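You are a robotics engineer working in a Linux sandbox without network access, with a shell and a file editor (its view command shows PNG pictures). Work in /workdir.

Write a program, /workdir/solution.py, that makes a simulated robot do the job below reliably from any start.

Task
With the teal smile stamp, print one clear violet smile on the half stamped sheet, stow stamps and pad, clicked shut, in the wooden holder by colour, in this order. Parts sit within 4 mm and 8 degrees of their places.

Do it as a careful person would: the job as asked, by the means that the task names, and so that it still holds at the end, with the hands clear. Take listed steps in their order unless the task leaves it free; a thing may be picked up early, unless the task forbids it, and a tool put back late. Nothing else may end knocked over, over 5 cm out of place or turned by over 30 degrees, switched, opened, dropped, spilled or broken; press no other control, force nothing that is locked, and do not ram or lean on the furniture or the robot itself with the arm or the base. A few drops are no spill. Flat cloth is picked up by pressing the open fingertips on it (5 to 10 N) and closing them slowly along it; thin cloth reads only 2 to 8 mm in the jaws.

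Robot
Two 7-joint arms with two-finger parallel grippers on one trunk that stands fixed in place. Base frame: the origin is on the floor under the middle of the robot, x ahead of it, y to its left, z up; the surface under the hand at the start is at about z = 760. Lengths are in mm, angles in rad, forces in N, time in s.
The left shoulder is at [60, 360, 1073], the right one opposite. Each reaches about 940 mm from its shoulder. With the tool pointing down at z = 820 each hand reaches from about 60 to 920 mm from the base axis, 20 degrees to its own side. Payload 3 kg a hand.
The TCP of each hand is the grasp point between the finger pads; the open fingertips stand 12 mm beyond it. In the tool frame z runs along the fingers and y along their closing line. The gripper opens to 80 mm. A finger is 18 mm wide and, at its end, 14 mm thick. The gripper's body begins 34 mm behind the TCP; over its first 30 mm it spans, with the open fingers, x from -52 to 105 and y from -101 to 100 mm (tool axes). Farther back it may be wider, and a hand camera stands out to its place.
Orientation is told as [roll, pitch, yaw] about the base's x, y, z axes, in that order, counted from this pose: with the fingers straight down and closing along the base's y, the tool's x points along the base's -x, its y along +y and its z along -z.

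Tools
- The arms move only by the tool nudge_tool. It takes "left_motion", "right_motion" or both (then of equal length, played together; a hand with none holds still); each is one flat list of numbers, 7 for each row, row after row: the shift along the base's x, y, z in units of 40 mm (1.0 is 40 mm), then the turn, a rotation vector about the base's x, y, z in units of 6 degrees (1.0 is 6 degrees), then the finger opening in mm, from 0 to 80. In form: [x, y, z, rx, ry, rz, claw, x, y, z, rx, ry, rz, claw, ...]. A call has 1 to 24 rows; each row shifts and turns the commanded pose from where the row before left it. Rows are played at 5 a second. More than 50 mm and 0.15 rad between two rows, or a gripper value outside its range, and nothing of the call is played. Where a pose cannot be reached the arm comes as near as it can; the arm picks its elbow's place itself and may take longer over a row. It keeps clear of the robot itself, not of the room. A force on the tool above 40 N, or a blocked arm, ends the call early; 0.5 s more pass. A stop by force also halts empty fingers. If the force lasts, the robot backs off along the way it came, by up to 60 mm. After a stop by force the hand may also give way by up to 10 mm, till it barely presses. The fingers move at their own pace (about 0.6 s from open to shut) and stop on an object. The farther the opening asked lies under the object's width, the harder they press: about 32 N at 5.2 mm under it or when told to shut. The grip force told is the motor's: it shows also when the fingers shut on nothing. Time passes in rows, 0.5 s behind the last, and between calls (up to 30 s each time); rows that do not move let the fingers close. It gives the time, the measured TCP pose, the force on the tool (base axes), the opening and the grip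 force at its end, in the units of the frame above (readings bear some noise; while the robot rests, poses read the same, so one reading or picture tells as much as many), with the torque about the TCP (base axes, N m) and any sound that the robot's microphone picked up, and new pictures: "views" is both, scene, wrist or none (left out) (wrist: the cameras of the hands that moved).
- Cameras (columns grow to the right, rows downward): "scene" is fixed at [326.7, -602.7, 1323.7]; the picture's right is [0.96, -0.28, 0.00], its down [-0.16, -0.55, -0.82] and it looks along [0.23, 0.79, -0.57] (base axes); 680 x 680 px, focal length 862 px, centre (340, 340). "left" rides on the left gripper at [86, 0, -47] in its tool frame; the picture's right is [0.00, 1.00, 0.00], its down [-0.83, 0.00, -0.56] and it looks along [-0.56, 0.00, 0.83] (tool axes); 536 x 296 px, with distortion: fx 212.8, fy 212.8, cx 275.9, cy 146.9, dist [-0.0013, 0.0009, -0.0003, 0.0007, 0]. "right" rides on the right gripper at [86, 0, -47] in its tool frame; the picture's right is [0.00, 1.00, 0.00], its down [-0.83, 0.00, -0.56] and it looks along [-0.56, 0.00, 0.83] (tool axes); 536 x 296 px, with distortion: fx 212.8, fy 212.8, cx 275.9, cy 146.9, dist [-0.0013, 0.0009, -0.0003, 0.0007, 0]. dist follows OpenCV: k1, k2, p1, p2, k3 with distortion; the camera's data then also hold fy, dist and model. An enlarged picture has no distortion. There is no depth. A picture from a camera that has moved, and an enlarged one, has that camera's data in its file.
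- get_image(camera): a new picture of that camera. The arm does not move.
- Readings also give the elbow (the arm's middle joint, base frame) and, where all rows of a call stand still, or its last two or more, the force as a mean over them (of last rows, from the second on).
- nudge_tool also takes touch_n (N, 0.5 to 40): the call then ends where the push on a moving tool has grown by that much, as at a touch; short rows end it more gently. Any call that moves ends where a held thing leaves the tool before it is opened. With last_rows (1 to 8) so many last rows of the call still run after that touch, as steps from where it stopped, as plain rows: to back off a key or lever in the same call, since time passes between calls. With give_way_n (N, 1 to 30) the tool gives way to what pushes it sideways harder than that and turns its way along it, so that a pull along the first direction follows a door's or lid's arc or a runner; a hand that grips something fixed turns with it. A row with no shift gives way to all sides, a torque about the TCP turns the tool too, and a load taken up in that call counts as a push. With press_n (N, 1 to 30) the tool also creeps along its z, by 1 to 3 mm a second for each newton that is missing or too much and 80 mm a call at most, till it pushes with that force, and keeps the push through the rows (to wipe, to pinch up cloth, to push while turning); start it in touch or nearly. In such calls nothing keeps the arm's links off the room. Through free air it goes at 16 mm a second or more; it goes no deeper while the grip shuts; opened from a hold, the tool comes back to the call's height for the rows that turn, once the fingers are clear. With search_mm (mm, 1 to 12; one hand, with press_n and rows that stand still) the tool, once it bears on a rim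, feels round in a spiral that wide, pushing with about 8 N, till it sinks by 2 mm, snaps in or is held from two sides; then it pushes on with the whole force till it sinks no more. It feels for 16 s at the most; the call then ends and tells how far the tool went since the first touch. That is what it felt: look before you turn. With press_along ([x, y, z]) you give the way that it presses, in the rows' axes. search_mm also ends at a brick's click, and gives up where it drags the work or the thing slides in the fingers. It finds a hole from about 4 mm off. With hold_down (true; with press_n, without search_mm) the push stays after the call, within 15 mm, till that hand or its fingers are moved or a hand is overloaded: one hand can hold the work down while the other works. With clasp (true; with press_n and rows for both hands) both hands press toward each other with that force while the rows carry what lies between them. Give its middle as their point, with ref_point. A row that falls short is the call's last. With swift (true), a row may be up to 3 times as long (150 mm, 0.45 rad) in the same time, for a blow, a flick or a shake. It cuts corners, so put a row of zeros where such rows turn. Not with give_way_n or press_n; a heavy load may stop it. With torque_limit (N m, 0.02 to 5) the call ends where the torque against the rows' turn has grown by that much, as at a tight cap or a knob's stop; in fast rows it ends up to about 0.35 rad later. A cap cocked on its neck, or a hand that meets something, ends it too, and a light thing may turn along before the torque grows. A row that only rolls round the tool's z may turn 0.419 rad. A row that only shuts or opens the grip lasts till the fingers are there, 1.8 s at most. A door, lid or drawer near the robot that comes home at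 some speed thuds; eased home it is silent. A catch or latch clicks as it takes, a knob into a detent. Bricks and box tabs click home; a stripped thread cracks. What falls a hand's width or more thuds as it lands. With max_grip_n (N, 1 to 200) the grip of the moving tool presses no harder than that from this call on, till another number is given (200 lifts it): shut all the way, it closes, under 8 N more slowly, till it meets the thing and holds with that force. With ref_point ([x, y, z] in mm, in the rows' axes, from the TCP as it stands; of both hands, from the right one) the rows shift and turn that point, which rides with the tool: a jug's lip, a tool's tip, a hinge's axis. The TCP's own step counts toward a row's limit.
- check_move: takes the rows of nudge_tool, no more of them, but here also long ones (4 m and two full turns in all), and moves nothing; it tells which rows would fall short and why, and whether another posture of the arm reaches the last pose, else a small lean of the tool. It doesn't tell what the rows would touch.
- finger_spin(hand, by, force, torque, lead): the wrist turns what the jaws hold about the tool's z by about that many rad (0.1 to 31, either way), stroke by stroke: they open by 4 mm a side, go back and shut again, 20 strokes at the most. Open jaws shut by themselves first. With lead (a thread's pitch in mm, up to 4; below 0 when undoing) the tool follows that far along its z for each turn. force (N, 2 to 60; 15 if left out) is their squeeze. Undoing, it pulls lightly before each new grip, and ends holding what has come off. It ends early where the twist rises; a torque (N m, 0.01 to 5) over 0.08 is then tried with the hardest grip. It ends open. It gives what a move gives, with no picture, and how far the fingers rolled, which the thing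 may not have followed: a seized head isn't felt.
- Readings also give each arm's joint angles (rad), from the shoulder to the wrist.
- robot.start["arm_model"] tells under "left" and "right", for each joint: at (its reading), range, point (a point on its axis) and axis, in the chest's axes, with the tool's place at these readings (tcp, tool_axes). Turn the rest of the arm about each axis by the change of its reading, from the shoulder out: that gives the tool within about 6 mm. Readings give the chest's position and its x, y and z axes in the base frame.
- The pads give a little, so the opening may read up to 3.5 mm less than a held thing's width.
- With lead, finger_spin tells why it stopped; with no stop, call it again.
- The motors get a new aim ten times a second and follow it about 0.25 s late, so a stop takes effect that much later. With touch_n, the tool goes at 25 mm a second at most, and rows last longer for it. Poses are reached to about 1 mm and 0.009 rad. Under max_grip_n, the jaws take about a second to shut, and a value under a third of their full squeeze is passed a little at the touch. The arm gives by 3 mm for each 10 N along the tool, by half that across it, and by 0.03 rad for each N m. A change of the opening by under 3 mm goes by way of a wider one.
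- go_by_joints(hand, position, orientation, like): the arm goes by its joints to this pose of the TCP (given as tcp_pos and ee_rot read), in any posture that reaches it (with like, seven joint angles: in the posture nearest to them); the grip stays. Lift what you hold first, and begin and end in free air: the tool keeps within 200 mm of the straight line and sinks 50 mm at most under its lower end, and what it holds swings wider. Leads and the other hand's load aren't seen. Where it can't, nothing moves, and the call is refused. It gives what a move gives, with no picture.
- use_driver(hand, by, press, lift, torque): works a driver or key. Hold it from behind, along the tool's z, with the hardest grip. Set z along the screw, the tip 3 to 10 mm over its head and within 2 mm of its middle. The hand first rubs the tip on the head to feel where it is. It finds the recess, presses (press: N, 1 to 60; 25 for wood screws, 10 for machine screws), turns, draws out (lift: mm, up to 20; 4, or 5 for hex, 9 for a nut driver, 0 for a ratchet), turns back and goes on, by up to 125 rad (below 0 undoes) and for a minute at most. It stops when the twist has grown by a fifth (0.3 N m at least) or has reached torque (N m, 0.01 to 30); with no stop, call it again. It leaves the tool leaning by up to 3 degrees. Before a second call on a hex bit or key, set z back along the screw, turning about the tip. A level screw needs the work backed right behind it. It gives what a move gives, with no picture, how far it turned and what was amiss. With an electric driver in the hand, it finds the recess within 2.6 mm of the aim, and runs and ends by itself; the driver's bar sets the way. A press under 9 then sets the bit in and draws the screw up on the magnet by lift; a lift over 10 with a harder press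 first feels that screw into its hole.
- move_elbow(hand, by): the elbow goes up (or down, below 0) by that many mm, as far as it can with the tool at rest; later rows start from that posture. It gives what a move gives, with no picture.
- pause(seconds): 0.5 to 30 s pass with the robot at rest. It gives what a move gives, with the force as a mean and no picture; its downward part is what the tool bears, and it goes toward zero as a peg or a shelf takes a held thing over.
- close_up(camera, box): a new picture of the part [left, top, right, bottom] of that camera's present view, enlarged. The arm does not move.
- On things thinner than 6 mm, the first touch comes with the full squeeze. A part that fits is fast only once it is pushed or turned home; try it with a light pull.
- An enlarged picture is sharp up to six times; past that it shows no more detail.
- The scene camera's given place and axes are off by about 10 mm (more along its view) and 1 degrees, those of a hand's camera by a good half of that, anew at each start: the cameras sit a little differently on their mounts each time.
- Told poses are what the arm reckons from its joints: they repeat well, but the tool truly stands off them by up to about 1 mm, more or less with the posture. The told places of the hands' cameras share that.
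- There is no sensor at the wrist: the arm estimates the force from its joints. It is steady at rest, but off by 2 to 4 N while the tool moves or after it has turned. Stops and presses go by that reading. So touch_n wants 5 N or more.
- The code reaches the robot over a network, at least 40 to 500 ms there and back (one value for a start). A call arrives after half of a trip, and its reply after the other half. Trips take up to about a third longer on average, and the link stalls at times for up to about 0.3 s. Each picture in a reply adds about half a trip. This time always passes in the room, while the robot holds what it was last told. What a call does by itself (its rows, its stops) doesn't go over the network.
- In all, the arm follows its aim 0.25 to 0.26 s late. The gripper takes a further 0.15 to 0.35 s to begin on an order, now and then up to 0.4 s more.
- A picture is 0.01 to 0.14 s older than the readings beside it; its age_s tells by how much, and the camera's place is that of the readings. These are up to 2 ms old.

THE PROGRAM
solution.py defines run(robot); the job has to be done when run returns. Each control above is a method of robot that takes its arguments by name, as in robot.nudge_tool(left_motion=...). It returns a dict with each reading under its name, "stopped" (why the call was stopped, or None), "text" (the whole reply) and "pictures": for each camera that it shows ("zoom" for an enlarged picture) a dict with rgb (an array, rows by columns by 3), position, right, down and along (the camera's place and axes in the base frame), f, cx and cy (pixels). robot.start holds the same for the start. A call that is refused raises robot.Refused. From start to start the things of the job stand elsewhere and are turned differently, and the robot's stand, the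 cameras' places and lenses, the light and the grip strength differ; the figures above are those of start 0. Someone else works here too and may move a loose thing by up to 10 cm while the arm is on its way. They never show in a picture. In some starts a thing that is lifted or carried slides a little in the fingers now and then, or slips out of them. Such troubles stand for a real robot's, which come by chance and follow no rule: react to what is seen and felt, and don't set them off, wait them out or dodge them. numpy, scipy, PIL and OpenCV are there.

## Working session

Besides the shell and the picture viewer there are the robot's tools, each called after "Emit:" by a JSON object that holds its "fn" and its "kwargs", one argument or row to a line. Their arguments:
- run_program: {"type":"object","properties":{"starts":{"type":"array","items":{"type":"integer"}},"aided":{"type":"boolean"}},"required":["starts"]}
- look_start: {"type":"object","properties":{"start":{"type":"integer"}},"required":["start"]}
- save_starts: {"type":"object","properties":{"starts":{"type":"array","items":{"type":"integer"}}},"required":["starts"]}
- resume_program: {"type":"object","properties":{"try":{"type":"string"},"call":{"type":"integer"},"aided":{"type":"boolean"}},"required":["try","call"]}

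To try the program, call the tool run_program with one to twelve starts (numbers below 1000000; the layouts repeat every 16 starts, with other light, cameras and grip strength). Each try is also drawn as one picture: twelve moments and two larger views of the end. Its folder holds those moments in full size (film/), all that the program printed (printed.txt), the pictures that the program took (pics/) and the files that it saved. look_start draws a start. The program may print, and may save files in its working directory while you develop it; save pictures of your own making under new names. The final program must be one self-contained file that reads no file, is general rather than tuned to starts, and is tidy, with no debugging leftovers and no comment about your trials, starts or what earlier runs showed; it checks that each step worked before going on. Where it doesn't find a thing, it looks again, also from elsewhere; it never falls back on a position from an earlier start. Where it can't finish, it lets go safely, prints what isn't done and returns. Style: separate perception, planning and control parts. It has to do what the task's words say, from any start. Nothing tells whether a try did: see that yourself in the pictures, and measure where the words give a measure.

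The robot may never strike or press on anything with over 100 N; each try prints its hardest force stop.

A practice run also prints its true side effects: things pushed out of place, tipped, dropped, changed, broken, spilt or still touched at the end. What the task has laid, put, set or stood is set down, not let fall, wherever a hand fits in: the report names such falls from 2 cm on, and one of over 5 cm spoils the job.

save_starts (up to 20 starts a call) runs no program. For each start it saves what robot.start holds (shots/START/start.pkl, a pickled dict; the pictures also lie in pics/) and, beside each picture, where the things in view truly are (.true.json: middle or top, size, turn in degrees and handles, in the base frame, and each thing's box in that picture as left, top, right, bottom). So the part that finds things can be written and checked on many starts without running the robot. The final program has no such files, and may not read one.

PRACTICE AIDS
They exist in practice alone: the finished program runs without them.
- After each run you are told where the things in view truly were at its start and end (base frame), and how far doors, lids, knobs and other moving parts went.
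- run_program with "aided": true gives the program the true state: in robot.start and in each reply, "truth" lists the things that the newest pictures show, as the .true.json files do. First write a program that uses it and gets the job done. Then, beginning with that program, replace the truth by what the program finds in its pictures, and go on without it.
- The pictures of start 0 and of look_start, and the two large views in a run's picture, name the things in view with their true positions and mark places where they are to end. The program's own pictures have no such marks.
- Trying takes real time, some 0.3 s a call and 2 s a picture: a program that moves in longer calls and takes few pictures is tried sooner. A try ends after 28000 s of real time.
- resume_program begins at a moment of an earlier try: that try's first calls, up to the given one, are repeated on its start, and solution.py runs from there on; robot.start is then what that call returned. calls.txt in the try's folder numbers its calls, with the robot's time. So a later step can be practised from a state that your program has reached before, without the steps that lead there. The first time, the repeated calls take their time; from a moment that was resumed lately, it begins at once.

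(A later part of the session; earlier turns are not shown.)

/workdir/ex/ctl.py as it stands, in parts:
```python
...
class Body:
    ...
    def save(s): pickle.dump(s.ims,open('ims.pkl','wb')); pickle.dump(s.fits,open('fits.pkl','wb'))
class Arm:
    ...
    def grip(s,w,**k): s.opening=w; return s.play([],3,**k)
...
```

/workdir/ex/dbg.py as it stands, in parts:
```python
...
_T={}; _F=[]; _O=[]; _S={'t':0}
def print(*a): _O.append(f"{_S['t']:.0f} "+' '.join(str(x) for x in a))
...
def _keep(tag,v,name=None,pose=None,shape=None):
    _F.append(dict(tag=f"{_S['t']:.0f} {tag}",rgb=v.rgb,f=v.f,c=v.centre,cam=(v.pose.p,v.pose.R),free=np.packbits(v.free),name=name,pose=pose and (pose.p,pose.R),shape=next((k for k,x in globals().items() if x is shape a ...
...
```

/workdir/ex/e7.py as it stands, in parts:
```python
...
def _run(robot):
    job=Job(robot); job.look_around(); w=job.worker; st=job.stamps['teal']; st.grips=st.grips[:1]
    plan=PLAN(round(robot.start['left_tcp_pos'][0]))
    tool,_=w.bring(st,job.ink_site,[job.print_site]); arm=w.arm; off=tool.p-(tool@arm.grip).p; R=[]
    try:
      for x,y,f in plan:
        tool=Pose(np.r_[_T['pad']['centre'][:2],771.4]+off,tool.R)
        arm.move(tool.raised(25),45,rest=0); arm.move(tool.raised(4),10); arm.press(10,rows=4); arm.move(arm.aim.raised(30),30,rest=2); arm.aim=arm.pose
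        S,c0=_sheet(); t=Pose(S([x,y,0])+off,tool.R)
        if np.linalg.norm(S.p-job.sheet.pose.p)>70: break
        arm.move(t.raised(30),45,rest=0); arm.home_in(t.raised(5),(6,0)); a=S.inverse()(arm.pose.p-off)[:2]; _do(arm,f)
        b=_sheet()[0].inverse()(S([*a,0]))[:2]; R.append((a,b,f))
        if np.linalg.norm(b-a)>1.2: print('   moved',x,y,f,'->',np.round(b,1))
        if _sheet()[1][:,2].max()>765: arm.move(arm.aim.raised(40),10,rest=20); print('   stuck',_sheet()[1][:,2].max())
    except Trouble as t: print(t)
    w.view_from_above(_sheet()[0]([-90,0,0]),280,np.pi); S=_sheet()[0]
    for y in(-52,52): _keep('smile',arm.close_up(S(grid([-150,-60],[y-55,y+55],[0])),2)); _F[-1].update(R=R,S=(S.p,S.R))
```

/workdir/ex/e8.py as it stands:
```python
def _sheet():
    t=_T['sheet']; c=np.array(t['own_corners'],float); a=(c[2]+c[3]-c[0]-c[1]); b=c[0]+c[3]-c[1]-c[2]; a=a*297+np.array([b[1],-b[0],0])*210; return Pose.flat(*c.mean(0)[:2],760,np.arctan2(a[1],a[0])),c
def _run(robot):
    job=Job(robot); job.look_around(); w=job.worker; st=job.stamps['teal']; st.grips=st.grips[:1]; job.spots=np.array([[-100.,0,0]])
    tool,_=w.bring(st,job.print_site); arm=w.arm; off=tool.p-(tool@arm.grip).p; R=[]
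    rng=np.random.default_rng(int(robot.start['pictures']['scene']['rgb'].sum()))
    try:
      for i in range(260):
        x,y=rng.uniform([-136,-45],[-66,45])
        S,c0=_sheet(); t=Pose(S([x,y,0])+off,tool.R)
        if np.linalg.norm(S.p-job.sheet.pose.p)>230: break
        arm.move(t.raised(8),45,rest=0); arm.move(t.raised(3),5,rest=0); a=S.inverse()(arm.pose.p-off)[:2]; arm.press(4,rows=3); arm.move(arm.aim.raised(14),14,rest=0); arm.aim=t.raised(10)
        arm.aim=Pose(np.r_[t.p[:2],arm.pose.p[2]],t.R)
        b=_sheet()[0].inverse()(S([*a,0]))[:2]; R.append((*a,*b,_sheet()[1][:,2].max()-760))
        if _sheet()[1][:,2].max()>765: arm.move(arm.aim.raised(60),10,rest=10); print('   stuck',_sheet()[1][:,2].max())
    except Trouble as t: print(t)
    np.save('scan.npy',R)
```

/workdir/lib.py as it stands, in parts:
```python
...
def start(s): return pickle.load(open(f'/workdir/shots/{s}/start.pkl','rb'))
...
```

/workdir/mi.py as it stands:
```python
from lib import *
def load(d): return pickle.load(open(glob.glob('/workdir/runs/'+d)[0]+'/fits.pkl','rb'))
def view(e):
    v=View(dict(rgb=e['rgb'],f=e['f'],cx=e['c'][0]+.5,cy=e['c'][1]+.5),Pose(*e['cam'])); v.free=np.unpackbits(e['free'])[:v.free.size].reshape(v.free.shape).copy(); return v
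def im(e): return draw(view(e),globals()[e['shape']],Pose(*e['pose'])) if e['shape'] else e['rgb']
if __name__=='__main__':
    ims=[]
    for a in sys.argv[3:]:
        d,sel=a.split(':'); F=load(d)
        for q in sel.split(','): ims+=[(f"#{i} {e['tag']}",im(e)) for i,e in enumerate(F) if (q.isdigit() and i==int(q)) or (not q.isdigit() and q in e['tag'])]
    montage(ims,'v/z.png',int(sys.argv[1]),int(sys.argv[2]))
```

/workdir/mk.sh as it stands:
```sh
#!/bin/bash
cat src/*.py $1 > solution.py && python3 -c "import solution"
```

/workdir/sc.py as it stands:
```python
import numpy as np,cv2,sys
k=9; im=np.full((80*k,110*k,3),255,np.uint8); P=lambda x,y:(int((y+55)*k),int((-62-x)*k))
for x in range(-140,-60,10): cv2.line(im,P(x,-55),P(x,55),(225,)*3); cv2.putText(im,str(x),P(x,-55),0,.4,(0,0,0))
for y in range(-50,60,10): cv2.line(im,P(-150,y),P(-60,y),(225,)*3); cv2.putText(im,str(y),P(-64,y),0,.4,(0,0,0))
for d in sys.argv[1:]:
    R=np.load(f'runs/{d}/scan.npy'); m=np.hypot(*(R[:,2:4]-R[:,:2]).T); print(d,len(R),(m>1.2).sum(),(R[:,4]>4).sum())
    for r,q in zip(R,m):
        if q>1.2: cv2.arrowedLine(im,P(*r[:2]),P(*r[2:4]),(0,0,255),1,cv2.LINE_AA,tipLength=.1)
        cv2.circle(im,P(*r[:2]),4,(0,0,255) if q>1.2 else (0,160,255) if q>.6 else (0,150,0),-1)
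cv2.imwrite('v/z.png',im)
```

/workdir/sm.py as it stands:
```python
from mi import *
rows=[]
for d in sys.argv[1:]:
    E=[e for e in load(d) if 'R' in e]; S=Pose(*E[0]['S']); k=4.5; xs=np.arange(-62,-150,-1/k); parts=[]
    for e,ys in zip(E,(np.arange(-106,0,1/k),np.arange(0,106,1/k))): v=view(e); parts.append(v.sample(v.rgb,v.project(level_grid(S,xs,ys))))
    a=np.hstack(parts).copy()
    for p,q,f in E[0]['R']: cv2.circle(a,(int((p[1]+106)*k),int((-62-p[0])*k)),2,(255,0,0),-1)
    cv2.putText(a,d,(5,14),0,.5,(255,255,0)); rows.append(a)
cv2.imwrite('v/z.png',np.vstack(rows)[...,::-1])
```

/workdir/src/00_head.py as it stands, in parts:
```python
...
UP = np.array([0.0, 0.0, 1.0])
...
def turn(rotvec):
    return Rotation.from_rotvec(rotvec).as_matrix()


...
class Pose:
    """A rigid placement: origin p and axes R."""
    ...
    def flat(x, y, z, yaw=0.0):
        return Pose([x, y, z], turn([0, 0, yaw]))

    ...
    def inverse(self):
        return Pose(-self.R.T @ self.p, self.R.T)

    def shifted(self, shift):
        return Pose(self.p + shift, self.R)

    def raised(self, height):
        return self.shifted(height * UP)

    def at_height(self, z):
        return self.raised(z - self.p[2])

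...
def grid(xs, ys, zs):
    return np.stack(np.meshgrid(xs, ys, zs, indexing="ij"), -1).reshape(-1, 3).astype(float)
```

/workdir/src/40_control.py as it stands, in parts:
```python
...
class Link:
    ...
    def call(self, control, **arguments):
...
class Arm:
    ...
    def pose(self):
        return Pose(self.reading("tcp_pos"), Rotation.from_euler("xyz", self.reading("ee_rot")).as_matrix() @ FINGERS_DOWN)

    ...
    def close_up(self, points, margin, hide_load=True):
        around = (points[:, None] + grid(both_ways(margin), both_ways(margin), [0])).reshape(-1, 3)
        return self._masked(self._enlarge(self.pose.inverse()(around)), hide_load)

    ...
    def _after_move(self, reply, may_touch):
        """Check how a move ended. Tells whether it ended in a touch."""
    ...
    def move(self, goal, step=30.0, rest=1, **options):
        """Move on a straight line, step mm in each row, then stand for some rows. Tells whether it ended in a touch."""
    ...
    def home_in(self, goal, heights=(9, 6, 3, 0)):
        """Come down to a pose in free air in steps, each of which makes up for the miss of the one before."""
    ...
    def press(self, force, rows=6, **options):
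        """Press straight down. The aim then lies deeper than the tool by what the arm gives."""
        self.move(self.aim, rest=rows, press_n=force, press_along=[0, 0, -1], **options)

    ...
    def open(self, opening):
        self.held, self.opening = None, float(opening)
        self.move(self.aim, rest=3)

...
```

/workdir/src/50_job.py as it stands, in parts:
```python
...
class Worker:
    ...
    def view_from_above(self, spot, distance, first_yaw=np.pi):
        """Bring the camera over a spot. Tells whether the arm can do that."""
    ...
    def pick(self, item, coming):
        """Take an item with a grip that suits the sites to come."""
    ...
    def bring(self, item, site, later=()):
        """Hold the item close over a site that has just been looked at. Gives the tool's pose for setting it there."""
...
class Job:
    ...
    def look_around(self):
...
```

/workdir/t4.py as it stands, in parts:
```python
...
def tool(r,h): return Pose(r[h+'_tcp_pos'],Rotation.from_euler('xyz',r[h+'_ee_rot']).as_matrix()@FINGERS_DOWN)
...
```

Emit:
{"fn": "run_program", "kwargs": {
  "starts": [1,17],
  "aided": true
}}

```text
start 1: the program ran to its end; ended at 21 s after 25 calls; force stops 0; side effects: none; picture: runs/023_start1/film.png
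truly, at the start (base frame, mm): teal smile stamp middle [789.0, -122.0, 780.0], turned -82.0 degrees; half stamped sheet middle [723.0, -391.0, 760.0], its own corners [[563.0, -305.0, 760.0], [589.0, -514.0, 760.0], [884.0, -477.0, 760.0], [858.0, -269.0, 761.0]], 100% lying open; wooden stamp holder middle [762.0, 31.0, 774.0], turned -88.0 degrees; violet ink pad middle [658.0, -233.0, 766.0], turned -78.0 degrees; cover of the teal stamp middle [657.0, -111.0, 763.0], turned -172.0 degrees; cover of the pink stamp middle [630.0, -20.0, 763.0], turned 22.0 degrees; cover of the cream stamp middle [596.0, -127.0, 763.0], turned 77.0 degrees; lid of the violet ink pad middle [798.0, -207.0, 766.0], turned -108.0 degrees; pink wink stamp middle [705.0, -128.0, 780.0], turned 40.0 degrees; cream heart stamp middle [889.0, -113.0, 780.0], turned 9.0 degrees
truly, at the end (base frame, mm): teal smile stamp middle [860.0, -153.0, 780.0], turned -89.0 degrees; half stamped sheet middle [723.0, -391.0, 760.0], its own corners [[563.0, -305.0, 760.0], [589.0, -514.0, 760.0], [884.0, -477.0, 760.0], [858.0, -269.0, 761.0]], 100% lying open; wooden stamp holder middle [762.0, 31.0, 774.0], turned -88.0 degrees; violet ink pad middle [658.0, -233.0, 766.0], turned -78.0 degrees; cover of the teal stamp middle [657.0, -111.0, 763.0], turned -172.0 degrees; cover of the pink stamp middle [630.0, -20.0, 763.0], turned 22.0 degrees; cover of the cream stamp middle [596.0, -127.0, 763.0], turned 77.0 degrees; lid of the violet ink pad middle [798.0, -207.0, 766.0], turned -108.0 degrees; pink wink stamp middle [705.0, -128.0, 780.0], turned 40.0 degrees; cream heart stamp middle [889.0, -113.0, 780.0], turned 9.0 degrees
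20 !! CRASH Traceback (most recent call last):
  File "solution.py", line 1589, in run
    try: _run(robot)
         ~~~~^^^^^^^
  File "solution.py", | 20 cpu 3

start 17: the program ran to its end; ended at 137 s after 120 calls; force stops 0; side effects: none; picture: runs/023_start17/film.png
truly, at the start (base frame, mm): teal smile stamp middle [789.0, -122.0, 780.0], turned -82.0 degrees; half stamped sheet middle [723.0, -391.0, 760.0], its own corners [[563.0, -305.0, 760.0], [589.0, -514.0, 760.0], [884.0, -477.0, 760.0], [858.0, -269.0, 761.0]], 100% lying open; wooden stamp holder middle [762.0, 31.0, 774.0], turned -88.0 degrees; violet ink pad middle [658.0, -233.0, 766.0], turned -78.0 degrees; cover of the teal stamp middle [657.0, -111.0, 763.0], turned -172.0 degrees; cover of the pink stamp middle [630.0, -20.0, 763.0], turned 22.0 degrees; cover of the cream stamp middle [596.0, -127.0, 763.0], turned 77.0 degrees; lid of the violet ink pad middle [798.0, -207.0, 766.0], turned -108.0 degrees; pink wink stamp middle [705.0, -129.0, 780.0], turned 40.0 degrees; cream heart stamp middle [889.0, -114.0, 780.0], turned 9.0 degrees
truly, at the end (base frame, mm): teal smile stamp middle [632.0, -396.0, 771.0], turned -125.0 degrees; half stamped sheet middle [707.0, -380.0, 760.0], its own corners [[559.0, -274.0, 760.0], [557.0, -484.0, 760.0], [854.0, -486.0, 760.0], [856.0, -276.0, 761.0]], 100% lying open; wooden stamp holder middle [762.0, 31.0, 774.0], turned -88.0 degrees; violet ink pad middle [658.0, -233.0, 766.0], turned -78.0 degrees; cover of the teal stamp middle [657.0, -111.0, 763.0], turned -172.0 degrees; cover of the pink stamp middle [630.0, -20.0, 763.0], turned 22.0 degrees; cover of the cream stamp middle [596.0, -127.0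, 763.0], turned 77.0 degrees; lid of the violet ink pad middle [798.0, -207.0, 766.0], turned -108.0 degrees; pink wink stamp middle [705.0, -129.0, 780.0], turned 40.0 degrees; cream heart stamp middle [889.0, -114.0, 780.0], turned 9.0 degrees
135 !! STOP nudge_tool stopped in row 1 (right hand): the held thing left the tool; the commanded pose is now the measured one | 136 the teal stamp slipped out of the fingers | 136 cpu 5
```

```bash
cd /workdir; python3 sc.py 023_start{1,17}
```

```text
Traceback (most recent call last):
  File "/workdir/sc.py", line 6, in <module>
    R=np.load(f'runs/{d}/scan.npy'); m=np.hypot(*(R[:,2:4]-R[:,:2]).T); print(d,len(R),(m>1.2).sum(),(R[:,4]>4).sum())
    fid = stack.enter_context(open(os.fspath(file), "rb"))
                              ~~~~^^^^^^^^^^^^^^^^^^^^^^^
FileNotFoundError: [Errno 2] No such file or directory: 'runs/023_start1/scan.npy'
```

```bash
cd /workdir && sed -n '/grip teal/,$p' runs/023_start1/out.txt | cut -c1-150 | grep -v '^   *[~^]' | tail -22; grep -c . runs/023_start17/out.txt;  python3 sc.py 023_start17
```

```text
9    grip teal stamp ('right', 0, [0.0, 0.0, 31.0], 2)
20    #13 NOT teal stamp [786.8, -120.9, 760.0] [-0.0, -0.0, 0.2] d 3.3 sup 0.02 seen 1.00 col 0.00 ([860.0, -153.0, 780.0], -89.0, 0)
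20    #15 see teal stamp [860.4, -151.4, 760.0] [0.0, -0.0, 0.2] d 4.4 sup 0.90 seen 1.00 col 1.00 ([860.0, -153.0, 780.0], -89.0, 0)
20    grip teal stamp None
20 !! CRASH Traceback (most recent call last):
  File "solution.py", line 1589, in run
    try: _run(robot)
  File "solution.py", line 1598, in _run
    tool,_=w.bring(st,job.print_site); arm=w.arm; off=tool.p-(tool@arm.grip).p; R=[]
  File "solution.py", line 1380, in bring
    self.pick(item, [site, *later])
  File "solution.py", line 1353, in pick
    raise Trouble(f"no hand can get at the {item.name}")
<run_path>.Trouble: no hand can get at the teal stamp

20 cpu 3
43
023_start17 19 10 0
```

```bash
cd /workdir && sed -i 's/ st.grips=st.grips\[:1\];//; s/default_rng(int(.*$/default_rng()/' ex/e8.py && ./mk.sh "ex/dbg.py ex/e8.py"
```

```text
(no output)
```

Emit:
{"fn": "run_program", "kwargs": {
  "starts": [1],
  "aided": true
}}

```text
start 1: the program ran to its end; ended at 1059 s after 1079 calls; force stops 0; side effects: teal stamp is still touched; picture: runs/024_start1/film.png
truly, at the start (base frame, mm): teal smile stamp middle [789.0, -122.0, 780.0], turned -82.0 degrees; half stamped sheet middle [723.0, -391.0, 760.0], its own corners [[563.0, -305.0, 760.0], [589.0, -514.0, 760.0], [884.0, -477.0, 760.0], [858.0, -269.0, 761.0]], 100% lying open; wooden stamp holder middle [762.0, 31.0, 774.0], turned -88.0 degrees; violet ink pad middle [658.0, -233.0, 766.0], turned -78.0 degrees; cover of the teal stamp middle [657.0, -111.0, 763.0], turned -172.0 degrees; cover of the pink stamp middle [630.0, -20.0, 763.0], turned 22.0 degrees; cover of the cream stamp middle [596.0, -127.0, 763.0], turned 77.0 degrees; lid of the violet ink pad middle [798.0, -207.0, 766.0], turned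 -108.0 degrees; pink wink stamp middle [705.0, -128.0, 780.0], turned 40.0 degrees; cream heart stamp middle [889.0, -113.0, 780.0], turned 9.0 degrees
truly, at the end (base frame, mm): teal smile stamp middle [587.0, -381.0, 796.0], turned -162.0 degrees; half stamped sheet middle [723.0, -391.0, 760.0], its own corners [[563.0, -305.0, 760.0], [589.0, -513.0, 760.0], [884.0, -477.0, 760.0], [858.0, -269.0, 761.0]], 100% lying open; wooden stamp holder middle [762.0, 31.0, 774.0], turned -88.0 degrees; violet ink pad middle [658.0, -233.0, 766.0], turned -78.0 degrees; cover of the teal stamp middle [657.0, -111.0, 763.0], turned -172.0 degrees; cover of the pink stamp middle [630.0, -20.0, 763.0], turned 22.0 degrees; cover of the cream stamp middle [596.0, -127.0, 763.0], turned 77.0 degrees; lid of the violet ink pad middle [798.0, -207.0, 766.0], turned -108.0 degrees; pink wink stamp middle [705.0, -128.0, 780.0], turned 40.0 degrees; cream heart stamp middle [889.0, -113.0, 780.0], turned 9.0 degrees
1059 cpu 9
```

```bash
cd /workdir; python3 sc.py 024_start1
```

```text
024_start1 260 0 0
```

```bash
cd /workdir && grep -E 'grip|held' runs/024_start1/out.txt | cut -c1-120; sed -n '100,108p' runs/024_start1/calls.txt; grep -E 'press' runs/024_start1/out.txt | awk '{print $6,$9}' | tr -d '],' | python3 -c "
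import sys,numpy as np
a=np.loadtxt(sys.stdin); print(np.percentile(a,[0,10,50,90,100],axis=0).T)"; grep -E 'press' runs/023_start17/out.txt | cut -c1-100 | head -12; python3 -c "
import numpy as np; print(np.round(np.load('runs/023_start17/scan.npy')[:12],1))"
```

```text
9    grip teal stamp ('right', 0, [0.0, 0.0, 31.0], 2)
35    #15 held teal stamp w 18.0 sup 0.39 0.85 SLID [-0.2, 0.1, -0.2] [0.0, 0.5, 0.0] (0,)
40    #18 held teal stamp w 18.0 sup 0.83 0.83 (0,)
100 100.7 s nudge_tool
101 101.6 s nudge_tool
102 102.8 s nudge_tool
103 103.6 s nudge_tool
104 104.5 s nudge_tool
105 105.3 s nudge_tool
106 106.5 s nudge_tool
107 107.4 s nudge_tool
108 108.2 s nudge_tool
[[792.5  794.29 795.2  796.   797.1 ]
 [  2.6    3.5    4.4    5.3    6.7 ]]
53    press 4 [608.1, -423.6, 790.8] [1.5, 0.0, 1.3] ([608.0, -424.0, 780.0], -161.0, 0)
57    press 4 [595.7, -445.0, 791.8] [0.3, 0.6, 0.6] ([596.0, -446.0, 781.0], -161.0, 0)
61    press 4 [595.2, -396.1, 799.2] [0.5, -0.7, 3.8] ([595.0, -396.0, 780.0], -161.0, 0)
66    press 4 [632.4, -391.0, 799.4] [0.6, 0.6, 3.1] ([632.0, -391.0, 780.0], -161.0, 1)
70    press 4 [661.8, -432.7, 799.8] [0.2, 0.5, 5.1] ([662.0, -433.0, 781.0], -161.0, 1)
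74    press 4 [667.4, -442.0, 799.1] [-0.2, 0.7, 3.8] ([667.0, -442.0, 780.0], -161.0, 1)
79    press 4 [602.8, -415.8, 799.5] [-0.5, -0.1, 5.2] ([602.0, -416.0, 780.0], -161.0, 1)
83    press 4 [623.6, -413.0, 799.3] [-0.5, -0.3, 4.2] ([623.0, -413.0, 780.0], -161.0, 0)
87    press 4 [660.1, -422.6, 799.2] [0.7, 1.4, 3.7] ([660.0, -423.0, 780.0], -161.0, 1)
92    press 4 [647.6, -363.0, 799.5] [0.1, 1.0, 4.9] ([647.0, -363.0, 780.0], -161.0, 1)
96    press 4 [667.5, -435.9, 803.4] [2.1, 1.6, 3.6] ([664.0, -431.0, 782.0], -162.0, 29)
100    press 4 [646.0, -433.7, 803.5] [4.8, 0.2, 4.8] ([643.0, -429.0, 782.0], -163.0, 29)
[[-118.   -18.1 -117.7  -18.3    1. ]
 [-132.7  -37.8 -132.7  -37.8    1. ]
 [-127.4   10.6 -127.4   10.6    1. ]
 [ -89.6   11.5  -96.    10.6    1. ]
 [ -71.7  -34.7  -71.7  -34.7    1. ]
 [ -67.4  -44.2  -67.4  -44.2    1. ]
 [-128.3  -11.3 -128.3  -11.3    1. ]
 [-107.1  -10.2 -107.1  -10.2    1. ]
 [ -72.1  -24.1  -74.3  -22.5    1. ]
 [ -79.    38.2  -79.    38.2    1. ]
 [ -66.7  -36.6  -66.1  -35.     1. ]
 [ -88.1  -30.2  -87.7  -30.2    1. ]]
```

```bash
cd /workdir && python3 - <<'E'
s=open('ex/e8.py').read()
s=s[:s.index('    try:')]+'''    dz=0; last=None
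    try:
      for i in range(61):
        x,y=rng.uniform([-136,-45],[-66,45])
        S,c0=_sheet(); t=Pose(S([x,y,0])+off+[0,0,dz],tool.R)
        if np.linalg.norm(S.p-job.sheet.pose.p)>150: break
        d=t.p+[0,0,4]-arm.aim.p; up=max(18,d[2]) if last else 0
        rows=[(0,0,up),(0,0,0),(d[0]/3,d[1]/3,0),(d[0]/3,d[1]/3,0),(d[0]/3,d[1]/3,0),(0,0,d[2]-up+3),(0,0,-3),(0,0,0)]
        r=w.link.call('nudge_tool',**{arm.name+'_motion':[v for q in rows for v in (*(np.array(q)/40).tolist(),0,0,0,0)]}); arm.aim=arm.aim.shifted(d); arm._after_move(r,False)
        S,c0=_sheet()
        if last: R.append((*last[0],*S.inverse()(last[1])[:2],c0[:,2].max()-760,last[2]))
        if c0[:,2].max()>762.5: print('   stuck'); arm.move(arm.aim.raised(70),10,rest=10); last=None; arm.move(t.raised(25)); continue
        at=arm.pose.p-off; a=S.inverse()(at)[:2]; z0=arm.pose.p[2]; arm.press(7,rows=4); dz=arm.pose.p[2]-off[2]-760
        arm.aim=arm.aim.at_height(arm.pose.p[2]-2.5); last=(a,at,dz)
        if _T['teal stamp']['centre'][2]>780.5: print('   no contact',_T['teal stamp']['centre'],_T['teal stamp']['tilt']); last=None; dz-=2; arm.move(arm.aim.raised(20))
        if _T['teal stamp']['tilt']>5: break
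    except Trouble as t: print(t)
    np.save('scan.npy',R)
'''
open('ex/e8.py','w').write(s)
E
./mk.sh "ex/dbg.py ex/e8.py"
```

```text
(no output)
```

Emit:
{"fn": "run_program", "kwargs": {
  "starts": [1,4,5,6],
  "aided": true
}}

```text
start 1: the program ran to its end; ended at 328 s after 222 calls; force stops 0; side effects: teal stamp is still touched; picture: runs/025_start1/film.png
truly, at the start (base frame, mm): teal smile stamp middle [789.0, -122.0, 780.0], turned -82.0 degrees; half stamped sheet middle [723.0, -391.0, 760.0], its own corners [[563.0, -305.0, 760.0], [589.0, -514.0, 760.0], [884.0, -477.0, 760.0], [858.0, -269.0, 761.0]], 100% lying open; wooden stamp holder middle [762.0, 31.0, 774.0], turned -88.0 degrees; violet ink pad middle [658.0, -233.0, 766.0], turned -78.0 degrees; cover of the teal stamp middle [657.0, -111.0, 763.0], turned -172.0 degrees; cover of the pink stamp middle [630.0, -20.0, 763.0], turned 22.0 degrees; cover of the cream stamp middle [596.0, -127.0, 763.0], turned 77.0 degrees; lid of the violet ink pad middle [798.0, -207.0, 766.0], turned -108.0 degrees; pink wink stamp middle [705.0, -128.0, 780.0], turned 40.0 degrees; cream heart stamp middle [889.0, -113.0, 780.0], turned 9.0 degrees
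truly, at the end (base frame, mm): teal smile stamp middle [643.0, -433.0, 957.0], turned -161.0 degrees; half stamped sheet middle [723.0, -391.0, 760.0], its own corners [[563.0, -305.0, 760.0], [589.0, -514.0, 760.0], [884.0, -477.0, 760.0], [858.0, -269.0, 761.0]], 100% lying open; wooden stamp holder middle [762.0, 31.0, 774.0], turned -88.0 degrees; violet ink pad middle [658.0, -233.0, 766.0], turned -78.0 degrees; cover of the teal stamp middle [657.0, -111.0, 763.0], turned -172.0 degrees; cover of the pink stamp middle [630.0, -20.0, 763.0], turned 22.0 degrees; cover of the cream stamp middle [596.0, -127.0, 763.0], turned 77.0 degrees; lid of the violet ink pad middle [798.0, -207.0, 766.0], turned -108.0 degrees; pink wink stamp middle [705.0, -128.0, 780.0], turned 40.0 degrees; cream heart stamp middle [889.0, -113.0, 780.0], turned 9.0 degrees
328 cpu 7

start 4: the program ran to its end; ended at 72 s after 66 calls; force stops 0; side effects: teal stamp is still touched; picture: runs/025_start4/film.png
truly, at the start (base frame, mm): teal smile stamp middle [748.0, -116.0, 780.0], turned -100.0 degrees; half stamped sheet middle [673.0, -441.0, 760.0], its own corners [[513.0, -355.0, 760.0], [539.0, -564.0, 760.0], [834.0, -527.0, 760.0], [808.0, -319.0, 761.0]], 100% lying open; wooden stamp holder middle [738.0, 39.0, 774.0], turned 142.0 degrees; violet ink pad middle [608.0, -252.0, 766.0], turned -59.0 degrees; cover of the teal stamp middle [597.0, -132.0, 763.0], turned -65.0 degrees; cover of the pink stamp middle [586.0, 11.0, 763.0], turned 53.0 degrees; cover of the cream stamp middle [660.0, -159.0, 763.0], turned -167.0 degrees; lid of the violet ink pad middle [820.0, -262.0, 766.0], turned -81.0 degrees; pink wink stamp middle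 [690.0, -96.0, 780.0], turned -25.0 degrees; cream heart stamp middle [795.0, -138.0, 780.0], turned -118.0 degrees
truly, at the end (base frame, mm): teal smile stamp middle [567.0, -411.0, 797.0], turned -168.0 degrees; half stamped sheet middle [677.0, -441.0, 760.0], its own corners [[518.0, -353.0, 760.0], [541.0, -562.0, 760.0], [836.0, -529.0, 760.0], [813.0, -320.0, 761.0]], 100% lying open; wooden stamp holder middle [738.0, 39.0, 774.0], turned 142.0 degrees; violet ink pad middle [608.0, -252.0, 766.0], turned -59.0 degrees; cover of the teal stamp middle [597.0, -132.0, 763.0], turned -65.0 degrees; cover of the pink stamp middle [586.0, 11.0, 763.0], turned 53.0 degrees; cover of the cream stamp middle [660.0, -159.0, 763.0], turned -167.0 degrees; lid of the violet ink pad middle [820.0, -262.0, 766.0], turned -81.0 degrees; pink wink stamp middle [690.0, -96.0, 780.0], turned -25.0 degrees; cream heart stamp middle [795.0, -138.0, 780.0], turned -118.0 degrees
72 cpu 7

start 5: the program ran to its end; ended at 76 s after 59 calls; force stops 0; side effects: stamped sheet was pushed out of place; teal stamp is still touched; picture: runs/025_start5/film.png
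truly, at the start (base frame, mm): teal smile stamp middle [774.0, 39.0, 780.0], turned -96.0 degrees; half stamped sheet middle [673.0, -241.0, 760.0], its own corners [[513.0, -155.0, 760.0], [539.0, -364.0, 760.0], [834.0, -327.0, 760.0], [808.0, -119.0, 761.0]], 100% lying open; wooden stamp holder middle [726.0, 191.0, 774.0], turned -103.0 degrees; violet ink pad middle [614.0, -74.0, 766.0], turned -123.0 degrees; cover of the teal stamp middle [563.0, 37.0, 763.0], turned -91.0 degrees; cover of the pink stamp middle [571.0, 243.0, 763.0], turned -42.0 degrees; cover of the cream stamp middle [575.0, 113.0, 763.0], turned -94.0 degrees; lid of the violet ink pad middle [762.0, -59.0, 766.0], turned -76.0 degrees; pink wink stamp middle [616.0, 32.0, 780.0], turned -85.0 degrees; cream heart stamp middle [838.0, 41.0, 780.0], turned 149.0 degrees
truly, at the end (base frame, mm): teal smile stamp middle [688.0, -259.0, 780.0], turned 163.0 degrees; half stamped sheet middle [835.0, -206.0, 760.0], its own corners [[655.0, -182.0, 760.0], [753.0, -368.0, 760.0], [1016.0, -229.0, 760.0], [918.0, -44.0, 761.0]], 100% lying open; wooden stamp holder middle [726.0, 191.0, 774.0], turned -103.0 degrees; violet ink pad middle [614.0, -74.0, 766.0], turned -123.0 degrees; cover of the teal stamp middle [563.0, 37.0, 763.0], turned -91.0 degrees; cover of the pink stamp middle [571.0, 243.0, 763.0], turned -42.0 degrees; cover of the cream stamp middle [575.0, 113.0, 763.0], turned -94.0 degrees; lid of the violet ink pad middle [762.0, -59.0, 766.0], turned -76.0 degrees; pink wink stamp middle [616.0, 32.0, 780.0], turned -85.0 degrees; cream heart stamp middle [838.0, 41.0, 780.0], turned 149.0 degrees
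76 cpu 8

start 6: the program ran to its end; ended at 279 s after 160 calls; force stops 0; side effects: teal stamp is still touched; picture: runs/025_start6/film.png
truly, at the start (base frame, mm): teal smile stamp middle [732.0, 11.0, 780.0], turned -92.0 degrees; half stamped sheet middle [673.0, -241.0, 760.0], its own corners [[513.0, -155.0, 760.0], [539.0, -364.0, 760.0], [834.0, -327.0, 760.0], [808.0, -119.0, 761.0]], 100% lying open; wooden stamp holder middle [763.0, 157.0, 774.0], turned -47.0 degrees; violet ink pad middle [583.0, -57.0, 766.0], turned -92.0 degrees; cover of the teal stamp middle [568.0, 40.0, 763.0], turned -104.0 degrees; cover of the pink stamp middle [586.0, 256.0, 763.0], turned 118.0 degrees; cover of the cream stamp middle [595.0, 121.0, 763.0], turned -109.0 degrees; lid of the violet ink pad middle [786.0, -68.0, 766.0], turned -105.0 degrees; pink wink stamp middle [669.0, 25.0, 780.0], turned -5.0 degrees; cream heart stamp middle [828.0, 12.0, 780.0], turned 94.0 degrees
truly, at the end (base frame, mm): teal smile stamp middle [557.0, -262.0, 780.0], turned -147.0 degrees; half stamped sheet middle [678.0, -242.0, 760.0], its own corners [[515.0, -161.0, 760.0], [548.0, -369.0, 760.0], [841.0, -322.0, 760.0], [808.0, -115.0, 761.0]], 100% lying open; wooden stamp holder middle [763.0, 157.0, 774.0], turned -47.0 degrees; violet ink pad middle [583.0, -57.0, 766.0], turned -92.0 degrees; cover of the teal stamp middle [568.0, 40.0, 763.0], turned -104.0 degrees; cover of the pink stamp middle [586.0, 256.0, 763.0], turned 118.0 degrees; cover of the cream stamp middle [595.0, 121.0, 763.0], turned -109.0 degrees; lid of the violet ink pad middle [786.0, -68.0, 766.0], turned -105.0 degrees; pink wink stamp middle [669.0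, 25.0, 780.0], turned -5.0 degrees; cream heart stamp middle [828.0, 12.0, 780.0], turned 94.0 degrees
279 cpu 7
```

```bash
cd /workdir; python3 sc.py 025_start{1,4,5,6}; grep -c 'no contact' runs/025*/out.txt;  grep -h grip runs/025*/out.txt
```

```text
runs/025_start1/out.txt:61
runs/025_start4/out.txt:1
runs/025_start5/out.txt:0
runs/025_start6/out.txt:0
9    grip teal stamp ('right', 0, [0.0, 0.0, 31.0], 2)
22    grip teal stamp ('right', 0, [0.0, 0.0, 31.0], 2)
22    grip teal stamp ('right', -22, [1.0, 0.0, 32.0], 2)
8    grip teal stamp ('right', 0, [0.0, 0.0, 31.0], 2)Traceback (most recent call last):
  File "/workdir/sc.py", line 6, in <module>
    R=np.load(f'runs/{d}/scan.npy'); m=np.hypot(*(R[:,2:4]-R[:,:2]).T); print(d,len(R),(m>1.2).sum(),(R[:,4]>4).sum())
                                                  ~^^^^^^^
IndexError: too many indices for array: array is 1-dimensional, but 2 were indexed
```

```bash
cd /workdir && python3 sc.py 025_start{5,6}; grep -E 'press|contact' runs/025_start1/out.txt | head -4 | cut -c1-110; grep -E 'press|contact' runs/025_start4/out.txt | tail -5| cut -c1-110;  grep -E 'press|stuck' runs/025_start5/out.txt | cut -c1-110; grep -E 'press|stuck' runs/025_start6/out.txt | head -5| cut -c1-110
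```

```text
025_start5 6 6 0
025_start6 60 2 0
44    press 7 [611.2, -374.3, 793.9] [0.2, -1.7, 3.9] ([611.0, -375.0, 783.0], -161.0, 0)
44    no contact [611.0, -375.0, 783.0] 0
49    press 7 [613.9, -374.6, 796.3] [1.3, 0.4, 4.0] ([614.0, -375.0, 785.0], -161.0, 0)
49    no contact [614.0, -375.0, 785.0] 0
60    press 7 [593.7, -408.1, 790.8] [-2.1, 1.8, 7.2] ([595.0, -409.0, 780.0], -168.0, 0)
64    press 7 [553.2, -441.8, 790.5] [-2.3, 0.0, 7.5] ([554.0, -442.0, 780.0], -168.0, 0)
68    press 7 [540.6, -420.4, 790.5] [-1.8, 1.0, 8.5] ([541.0, -421.0, 780.0], -168.0, 0)
71    press 7 [572.7, -414.6, 805.9] [-3.1, 0.5, 7.7] ([567.0, -411.0, 781.0], -168.0, 14)
71    no contact [567.0, -411.0, 781.0] 14
54    press 7 [583.7, -268.6, 791.9] [-3.8, -1.9, 8.0] ([584.0, -270.0, 780.0], 163.0, 1)
58    press 7 [590.2, -257.9, 792.0] [-3.8, -0.1, 7.3] ([590.0, -259.0, 780.0], 163.0, 1)
62    press 7 [628.7, -266.4, 792.0] [-2.8, -0.4, 7.1] ([629.0, -268.0, 780.0], 163.0, 1)
65    press 7 [584.6, -270.7, 791.9] [-3.0, -0.9, 7.1] ([585.0, -272.0, 780.0], 163.0, 1)
69    press 7 [621.1, -307.3, 792.0] [-3.5, 0.1, 6.9] ([621.0, -309.0, 780.0], 163.0, 1)
72    press 7 [677.9, -283.2, 792.0] [-3.1, -0.5, 6.5] ([678.0, -285.0, 780.0], 163.0, 1)
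76    press 7 [687.6, -257.4, 791.9] [-3.3, -0.8, 8.1] ([688.0, -259.0, 780.0], 163.0, 1)
48    press 7 [601.1, -270.7, 791.0] [-0.3, -3.6, 7.1] ([601.0, -270.0, 780.0], -148.0, 0)
52    press 7 [600.8, -226.4, 791.4] [0.3, -1.9, 7.3] ([601.0, -226.0, 780.0], -148.0, 0)
56    press 7 [598.6, -209.5, 791.1] [1.1, -1.8, 7.4] ([598.0, -209.0, 780.0], -148.0, 0)
60    press 7 [570.7, -296.0, 791.3] [2.6, -4.0, 8.7] ([570.0, -296.0, 780.0], -148.0, 0)
63    press 7 [547.4, -289.9, 791.0] [-1.2, -2.0, 7.7] ([547.0, -290.0, 780.0], -148.0, 0)
```

View /workdir/v/z.png

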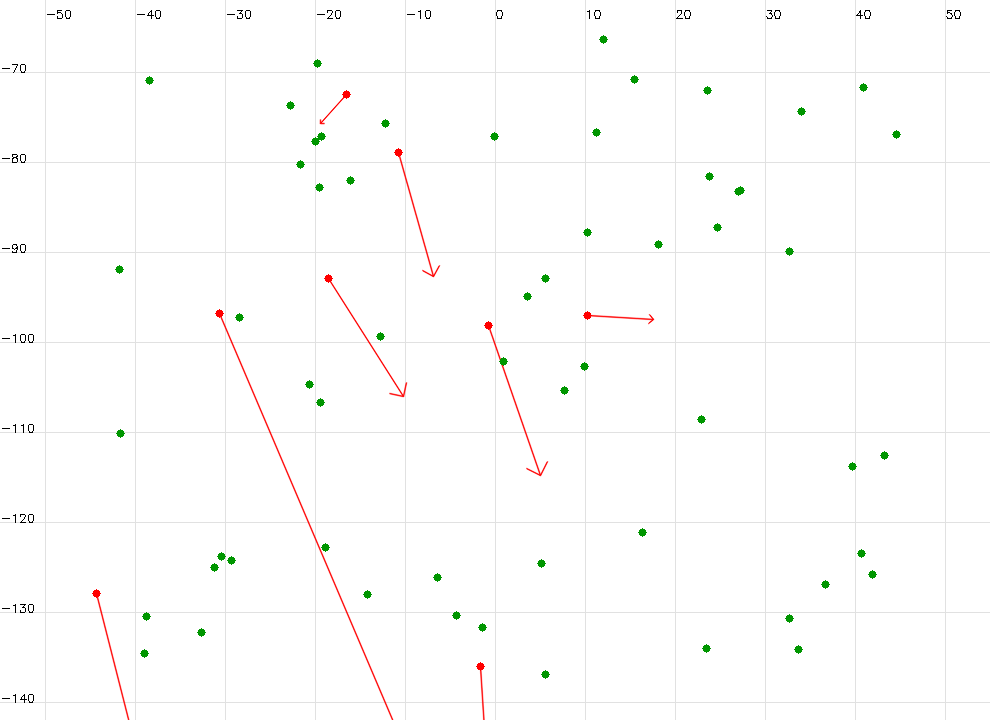

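```bash
cd /workdir && cat > ex/e9.py <<'E'
def _sheet():
    t=_T['sheet']; c=np.array(t['own_corners'],float); a=(c[2]+c[3]-c[0]-c[1]); b=c[0]+c[3]-c[1]-c[2]; a=a*297+np.array([b[1],-b[0],0])*210; return Pose.flat(*c.mean(0)[:2],760,np.arctan2(a[1],a[0])),c
def _dab(arm,n,step=1,hold=0):
    zs=[-step]*min(int(15/step),20-hold)+[0]*hold+[12,12,0]
    r=arm.link.call('nudge_tool',**{arm.name+'_motion':[v for z in zs for v in (0,0,z/40,0,0,0,0)]},touch_n=n,last_rows=3+hold); arm.aim=arm.aim.at_height(arm.pose.p[2]); return r
def _run(robot):
    job=Job(robot); job.look_around(); w=job.worker; st=job.stamps['teal']; st.grips=st.grips[:3]; w.check_grip=lambda: True
    job.spots=np.array([[-100.,0,0]]); w.pick(st,[job.ink_site,job.print_site]); tool,_=w.bring(st,job.print_site); arm=w.arm; R0=(tool@arm.grip).R; R=[]
    try:
      for i,(x,y,rx,ry,f) in enumerate(PLAN(round(robot.start['left_tcp_pos'][0]))):
        t=Pose(np.r_[_T['pad']['centre'][:2],771.4],R0)@arm.grip.inverse()
        arm.move(t.raised(14),45,rest=0); arm.move(t.raised(5),10); _dab(arm,8,1.5)
        S,c0=_sheet(); t=Pose(S([x,y,0]),turn(np.radians([rx,ry,0]))@R0)@arm.grip.inverse()
        if np.linalg.norm(S.p-job.sheet.pose.p)>120 or _T['teal stamp']['tilt']>5: break
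        arm.move(t.raised(26),45,rest=0); arm.home_in(t.raised(5),(8,3,0)); at=arm.pose@arm.grip; a=S.inverse()(at.p)[:2]; tt=_T['teal stamp']['tilt']; r=_dab(arm,*f)
        if i==0: print('   reply',r['text'][:700].replace('\n',';'))
        b=_sheet()[0].inverse()(S([*a,0]))[:2]; R.append((a,b,f))
        print('   dab',x,y,(rx,ry),f,'lean',np.round(np.degrees(np.cross(UP,at.R[:,2]))[:2],1),tt,'moved',np.round(b-a,1) if np.linalg.norm(b-a)>.7 else '',(r['stopped'] or 'NONE')[11:18])
        if _sheet()[1][:,2].max()>765: arm.move(arm.aim.raised(50),10,rest=10); print('   stuck',_sheet()[1][:,2].max())
    except Trouble as t: print(t)
    w.view_from_above(_sheet()[0]([-90,0,0]),280,np.pi); S=_sheet()[0]
    for y in(-52,52): _keep('smile',arm.close_up(S(grid([-150,-60],[y-55,y+55],[0])),2)); _F[-1].update(R=R,S=(S.p,S.R))
E
cat > ex/p.py <<'E'
YS=(-80,-57,-34,-11,12,35,58,81)
def PLAN(k):
    T=[(0,0)]*4+[(a*u,a*v) for a in(.7,.7,1.4,1.4,2.2) for u,v in((1,0),(-1,0),(0,1),(0,-1))]
    return [(x,y,*t,(7,)) for (x,y),t in zip([(x,y) for x in(-83,-105,-127) for y in YS],T)]
E
./mk.sh "ex/dbg.py ex/e9.py ex/p.py"
```

```text
(no output)
```

Emit:
{"fn": "run_program", "kwargs": {
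  "starts": [1,6],
  "aided": true
}}

```text
start 1: the program ran to its end; ended at 140 s after 91 calls; force stops 0; side effects: teal stamp is still touched; picture: runs/026_start1/film.png
truly, at the start (base frame, mm): teal smile stamp middle [789.0, -122.0, 780.0], turned -82.0 degrees; half stamped sheet middle [723.0, -391.0, 760.0], its own corners [[563.0, -305.0, 760.0], [589.0, -514.0, 760.0], [884.0, -477.0, 760.0], [858.0, -269.0, 761.0]], 100% lying open; wooden stamp holder middle [762.0, 31.0, 774.0], turned -88.0 degrees; violet ink pad middle [658.0, -233.0, 766.0], turned -78.0 degrees; cover of the teal stamp middle [657.0, -111.0, 763.0], turned -172.0 degrees; cover of the pink stamp middle [630.0, -20.0, 763.0], turned 22.0 degrees; cover of the cream stamp middle [596.0, -127.0, 763.0], turned 77.0 degrees; lid of the violet ink pad middle [798.0, -207.0, 766.0], turned -108.0 degrees; pink wink stamp middle [705.0, -128.0, 780.0], turned 40.0 degrees; cream heart stamp middle [889.0, -113.0, 780.0], turned 9.0 degrees
truly, at the end (base frame, mm): teal smile stamp middle [633.0, -377.0, 953.0], turned 67.0 degrees; half stamped sheet middle [741.0, -367.0, 760.0], its own corners [[586.0, -270.0, 760.0], [598.0, -480.0, 760.0], [895.0, -463.0, 760.0], [883.0, -254.0, 761.0]], 100% lying open; wooden stamp holder middle [762.0, 31.0, 774.0], turned -88.0 degrees; violet ink pad middle [661.0, -229.0, 766.0], turned -81.0 degrees; cover of the teal stamp middle [657.0, -111.0, 763.0], turned -172.0 degrees; cover of the pink stamp middle [630.0, -20.0, 763.0], turned 22.0 degrees; cover of the cream stamp middle [596.0, -127.0, 763.0], turned 77.0 degrees; lid of the violet ink pad middle [798.0, -207.0, 766.0], turned -108.0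 degrees; pink wink stamp middle [705.0, -128.0, 780.0], turned 40.0 degrees; cream heart stamp middle [889.0, -113.0, 780.0], turned 9.0 degrees
130 the robot refused nudge_tool: the controller broke the call off; the robot may have moved | 139 cpu 5

start 6: the program ran to its end; ended at 156 s after 92 calls; force stops 0; side effects: stamped sheet was pushed out of place; teal stamp is still touched; picture: runs/026_start6/film.png
truly, at the start (base frame, mm): teal smile stamp middle [732.0, 11.0, 780.0], turned -92.0 degrees; half stamped sheet middle [673.0, -241.0, 760.0], its own corners [[513.0, -155.0, 760.0], [539.0, -364.0, 760.0], [834.0, -327.0, 760.0], [808.0, -119.0, 761.0]], 100% lying open; wooden stamp holder middle [763.0, 157.0, 774.0], turned -47.0 degrees; violet ink pad middle [583.0, -57.0, 766.0], turned -92.0 degrees; cover of the teal stamp middle [568.0, 40.0, 763.0], turned -104.0 degrees; cover of the pink stamp middle [586.0, 256.0, 763.0], turned 118.0 degrees; cover of the cream stamp middle [595.0, 121.0, 763.0], turned -109.0 degrees; lid of the violet ink pad middle [786.0, -68.0, 766.0], turned -105.0 degrees; pink wink stamp middle [669.0, 25.0, 780.0], turned -5.0 degrees; cream heart stamp middle [828.0, 12.0, 780.0], turned 94.0 degrees
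truly, at the end (base frame, mm): teal smile stamp middle [533.0, -343.0, 955.0], turned 69.0 degrees; half stamped sheet middle [633.0, -308.0, 760.0], its own corners [[455.0, -274.0, 759.0], [542.0, -465.0, 760.0], [812.0, -341.0, 760.0], [724.0, -150.0, 761.0]], 100% lying open; wooden stamp holder middle [763.0, 157.0, 774.0], turned -47.0 degrees; violet ink pad middle [586.0, -55.0, 766.0], turned -92.0 degrees; cover of the teal stamp middle [568.0, 40.0, 763.0], turned -104.0 degrees; cover of the pink stamp middle [586.0, 256.0, 763.0], turned 118.0 degrees; cover of the cream stamp middle [595.0, 121.0, 763.0], turned -109.0 degrees; lid of the violet ink pad middle [786.0, -68.0, 766.0], turned -105.0 degrees; pink wink stamp middle [669.0, 25.0, 780.0], turned -5.0 degrees; cream heart stamp middle [828.0, 12.0, 780.0], turned 94.0 degrees
143 the robot refused nudge_tool: the controller broke the call off; the robot may have moved | 155 cpu 7
```

```bash
cd /workdir; grep -h reply runs/026_start1/out.txt | cut -c1-500; grep -hE 'dab|stuck|grip ' runs/026*/out.txt | cut -d' ' -f6- | tr -s ' '; python3 sm.py 026_start{1,6} 2>&1 | tail -1
```

```text
54    reply t: 54.0;left_tcp_pos: [290.1, 359.9, 1088.7];left_ee_rot: [0.0, -0.002, -0.001];left_ft_force: [0.2, 0.5, -1.2];left_wrist_torque: [-0.07, -0.05, 0.1];left_width: 79.9;left_gripper_force: 0.1;left_joint angles: [-0.01, -1.131, 0.007, 2.88, 0.007, 1.391, -0.009];left_elbow: [-191.0, 356.9, 1281.9];right_tcp_pos: [650.7, -480.6, 815.0];right_ee_rot: [0.0, 0.005, -0.784];right_ft_force: [0.7, -0.9, -0.9];right_wrist_torque: [0.11, 0.05, 0.04];right_width: 18.0;right_gripper_force: 38.0;
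teal stamp ('right', 0, [0.0, 0.0, 31.0], 3)
-83 -80 (0, 0) (7,) lean [-0.2 0. ] 0 moved 
-83 -57 (0, 0) (7,) lean [-0. 0.4] 0 moved 
-83 -34 (0, 0) (7,) lean [-0. -0.2] 0 moved 
-83 -11 (0, 0) (7,) lean [ 0.1 -0.1] 0 moved 
-83 12 (0.7, 0.0) (7,) lean [ 0.6 -0.1] 1 moved [0.8 1.9] 
-83 35 (-0.7, 0.0) (7,) lean [-0.8 -0.1] 1 moved [-21.3 -31.1] 
teal stamp ('right', 0, [0.0, 0.0, 31.0], 3)
-83 -80 (0, 0) (7,) lean [-0. -0.] 0 moved 
-83 -57 (0, 0) (7,) lean [0.3 0.1] 1 moved [0.8 1.3] 
-83 -34 (0, 0) (7,) lean [ 0.2 -0.3] 1 moved [32. 33.4] 
-83 -11 (0, 0) (7,) lean [-0.1 0.1] 0 moved 
-83 12 (0.7, 0.0) (7,) lean [ 0.5 -0. ] 1 moved [27.9 41.1] 
-83 35 (-0.7, 0.0) (7,) lean [-0.7 -0.1] 0 moved 
```

```bash
cd /workdir && tail -22 runs/026_start1/calls.txt | tr '\n' ';' | sed 's/nudge_tool/n/g'; grep -h reply runs/026_start1/out.txt | cut -c500-; cat runs/026_start1/printed.txt | head -5
```

```text
69 100.3 s n;70 101.9 s n;71 103.2 s n;72 106.4 s n;73 107.8 s n;74 109.2 s n;75 110.5 s n;76 111.5 s n;77 115.3 s n;78 116.8 s n;79 117.8 s n;80 121.0 s n;81 122.4 s n;82 123.8 s n;83 125.1 s n;84 126.1 s n;85 129.7 s n;86 132.2 s n;87 133.2 s n;88 139.3 s go_by_joints;89 139.5 s close_up;90 139.7 s close_up;;right_joint angles: [-0.159, 0.555, -0.044, 2.007, 0.045, 0.585, 0.552];right_elbow: [292.8, -400.9, 1298.1];right joints allow a turn about the tool's z of: [2.094, -4.887];a touch in row 9; it went on from row 
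130 the robot refused nudge_tool: the controller broke the call off; the robot may have moved | 139 cpu 5
```

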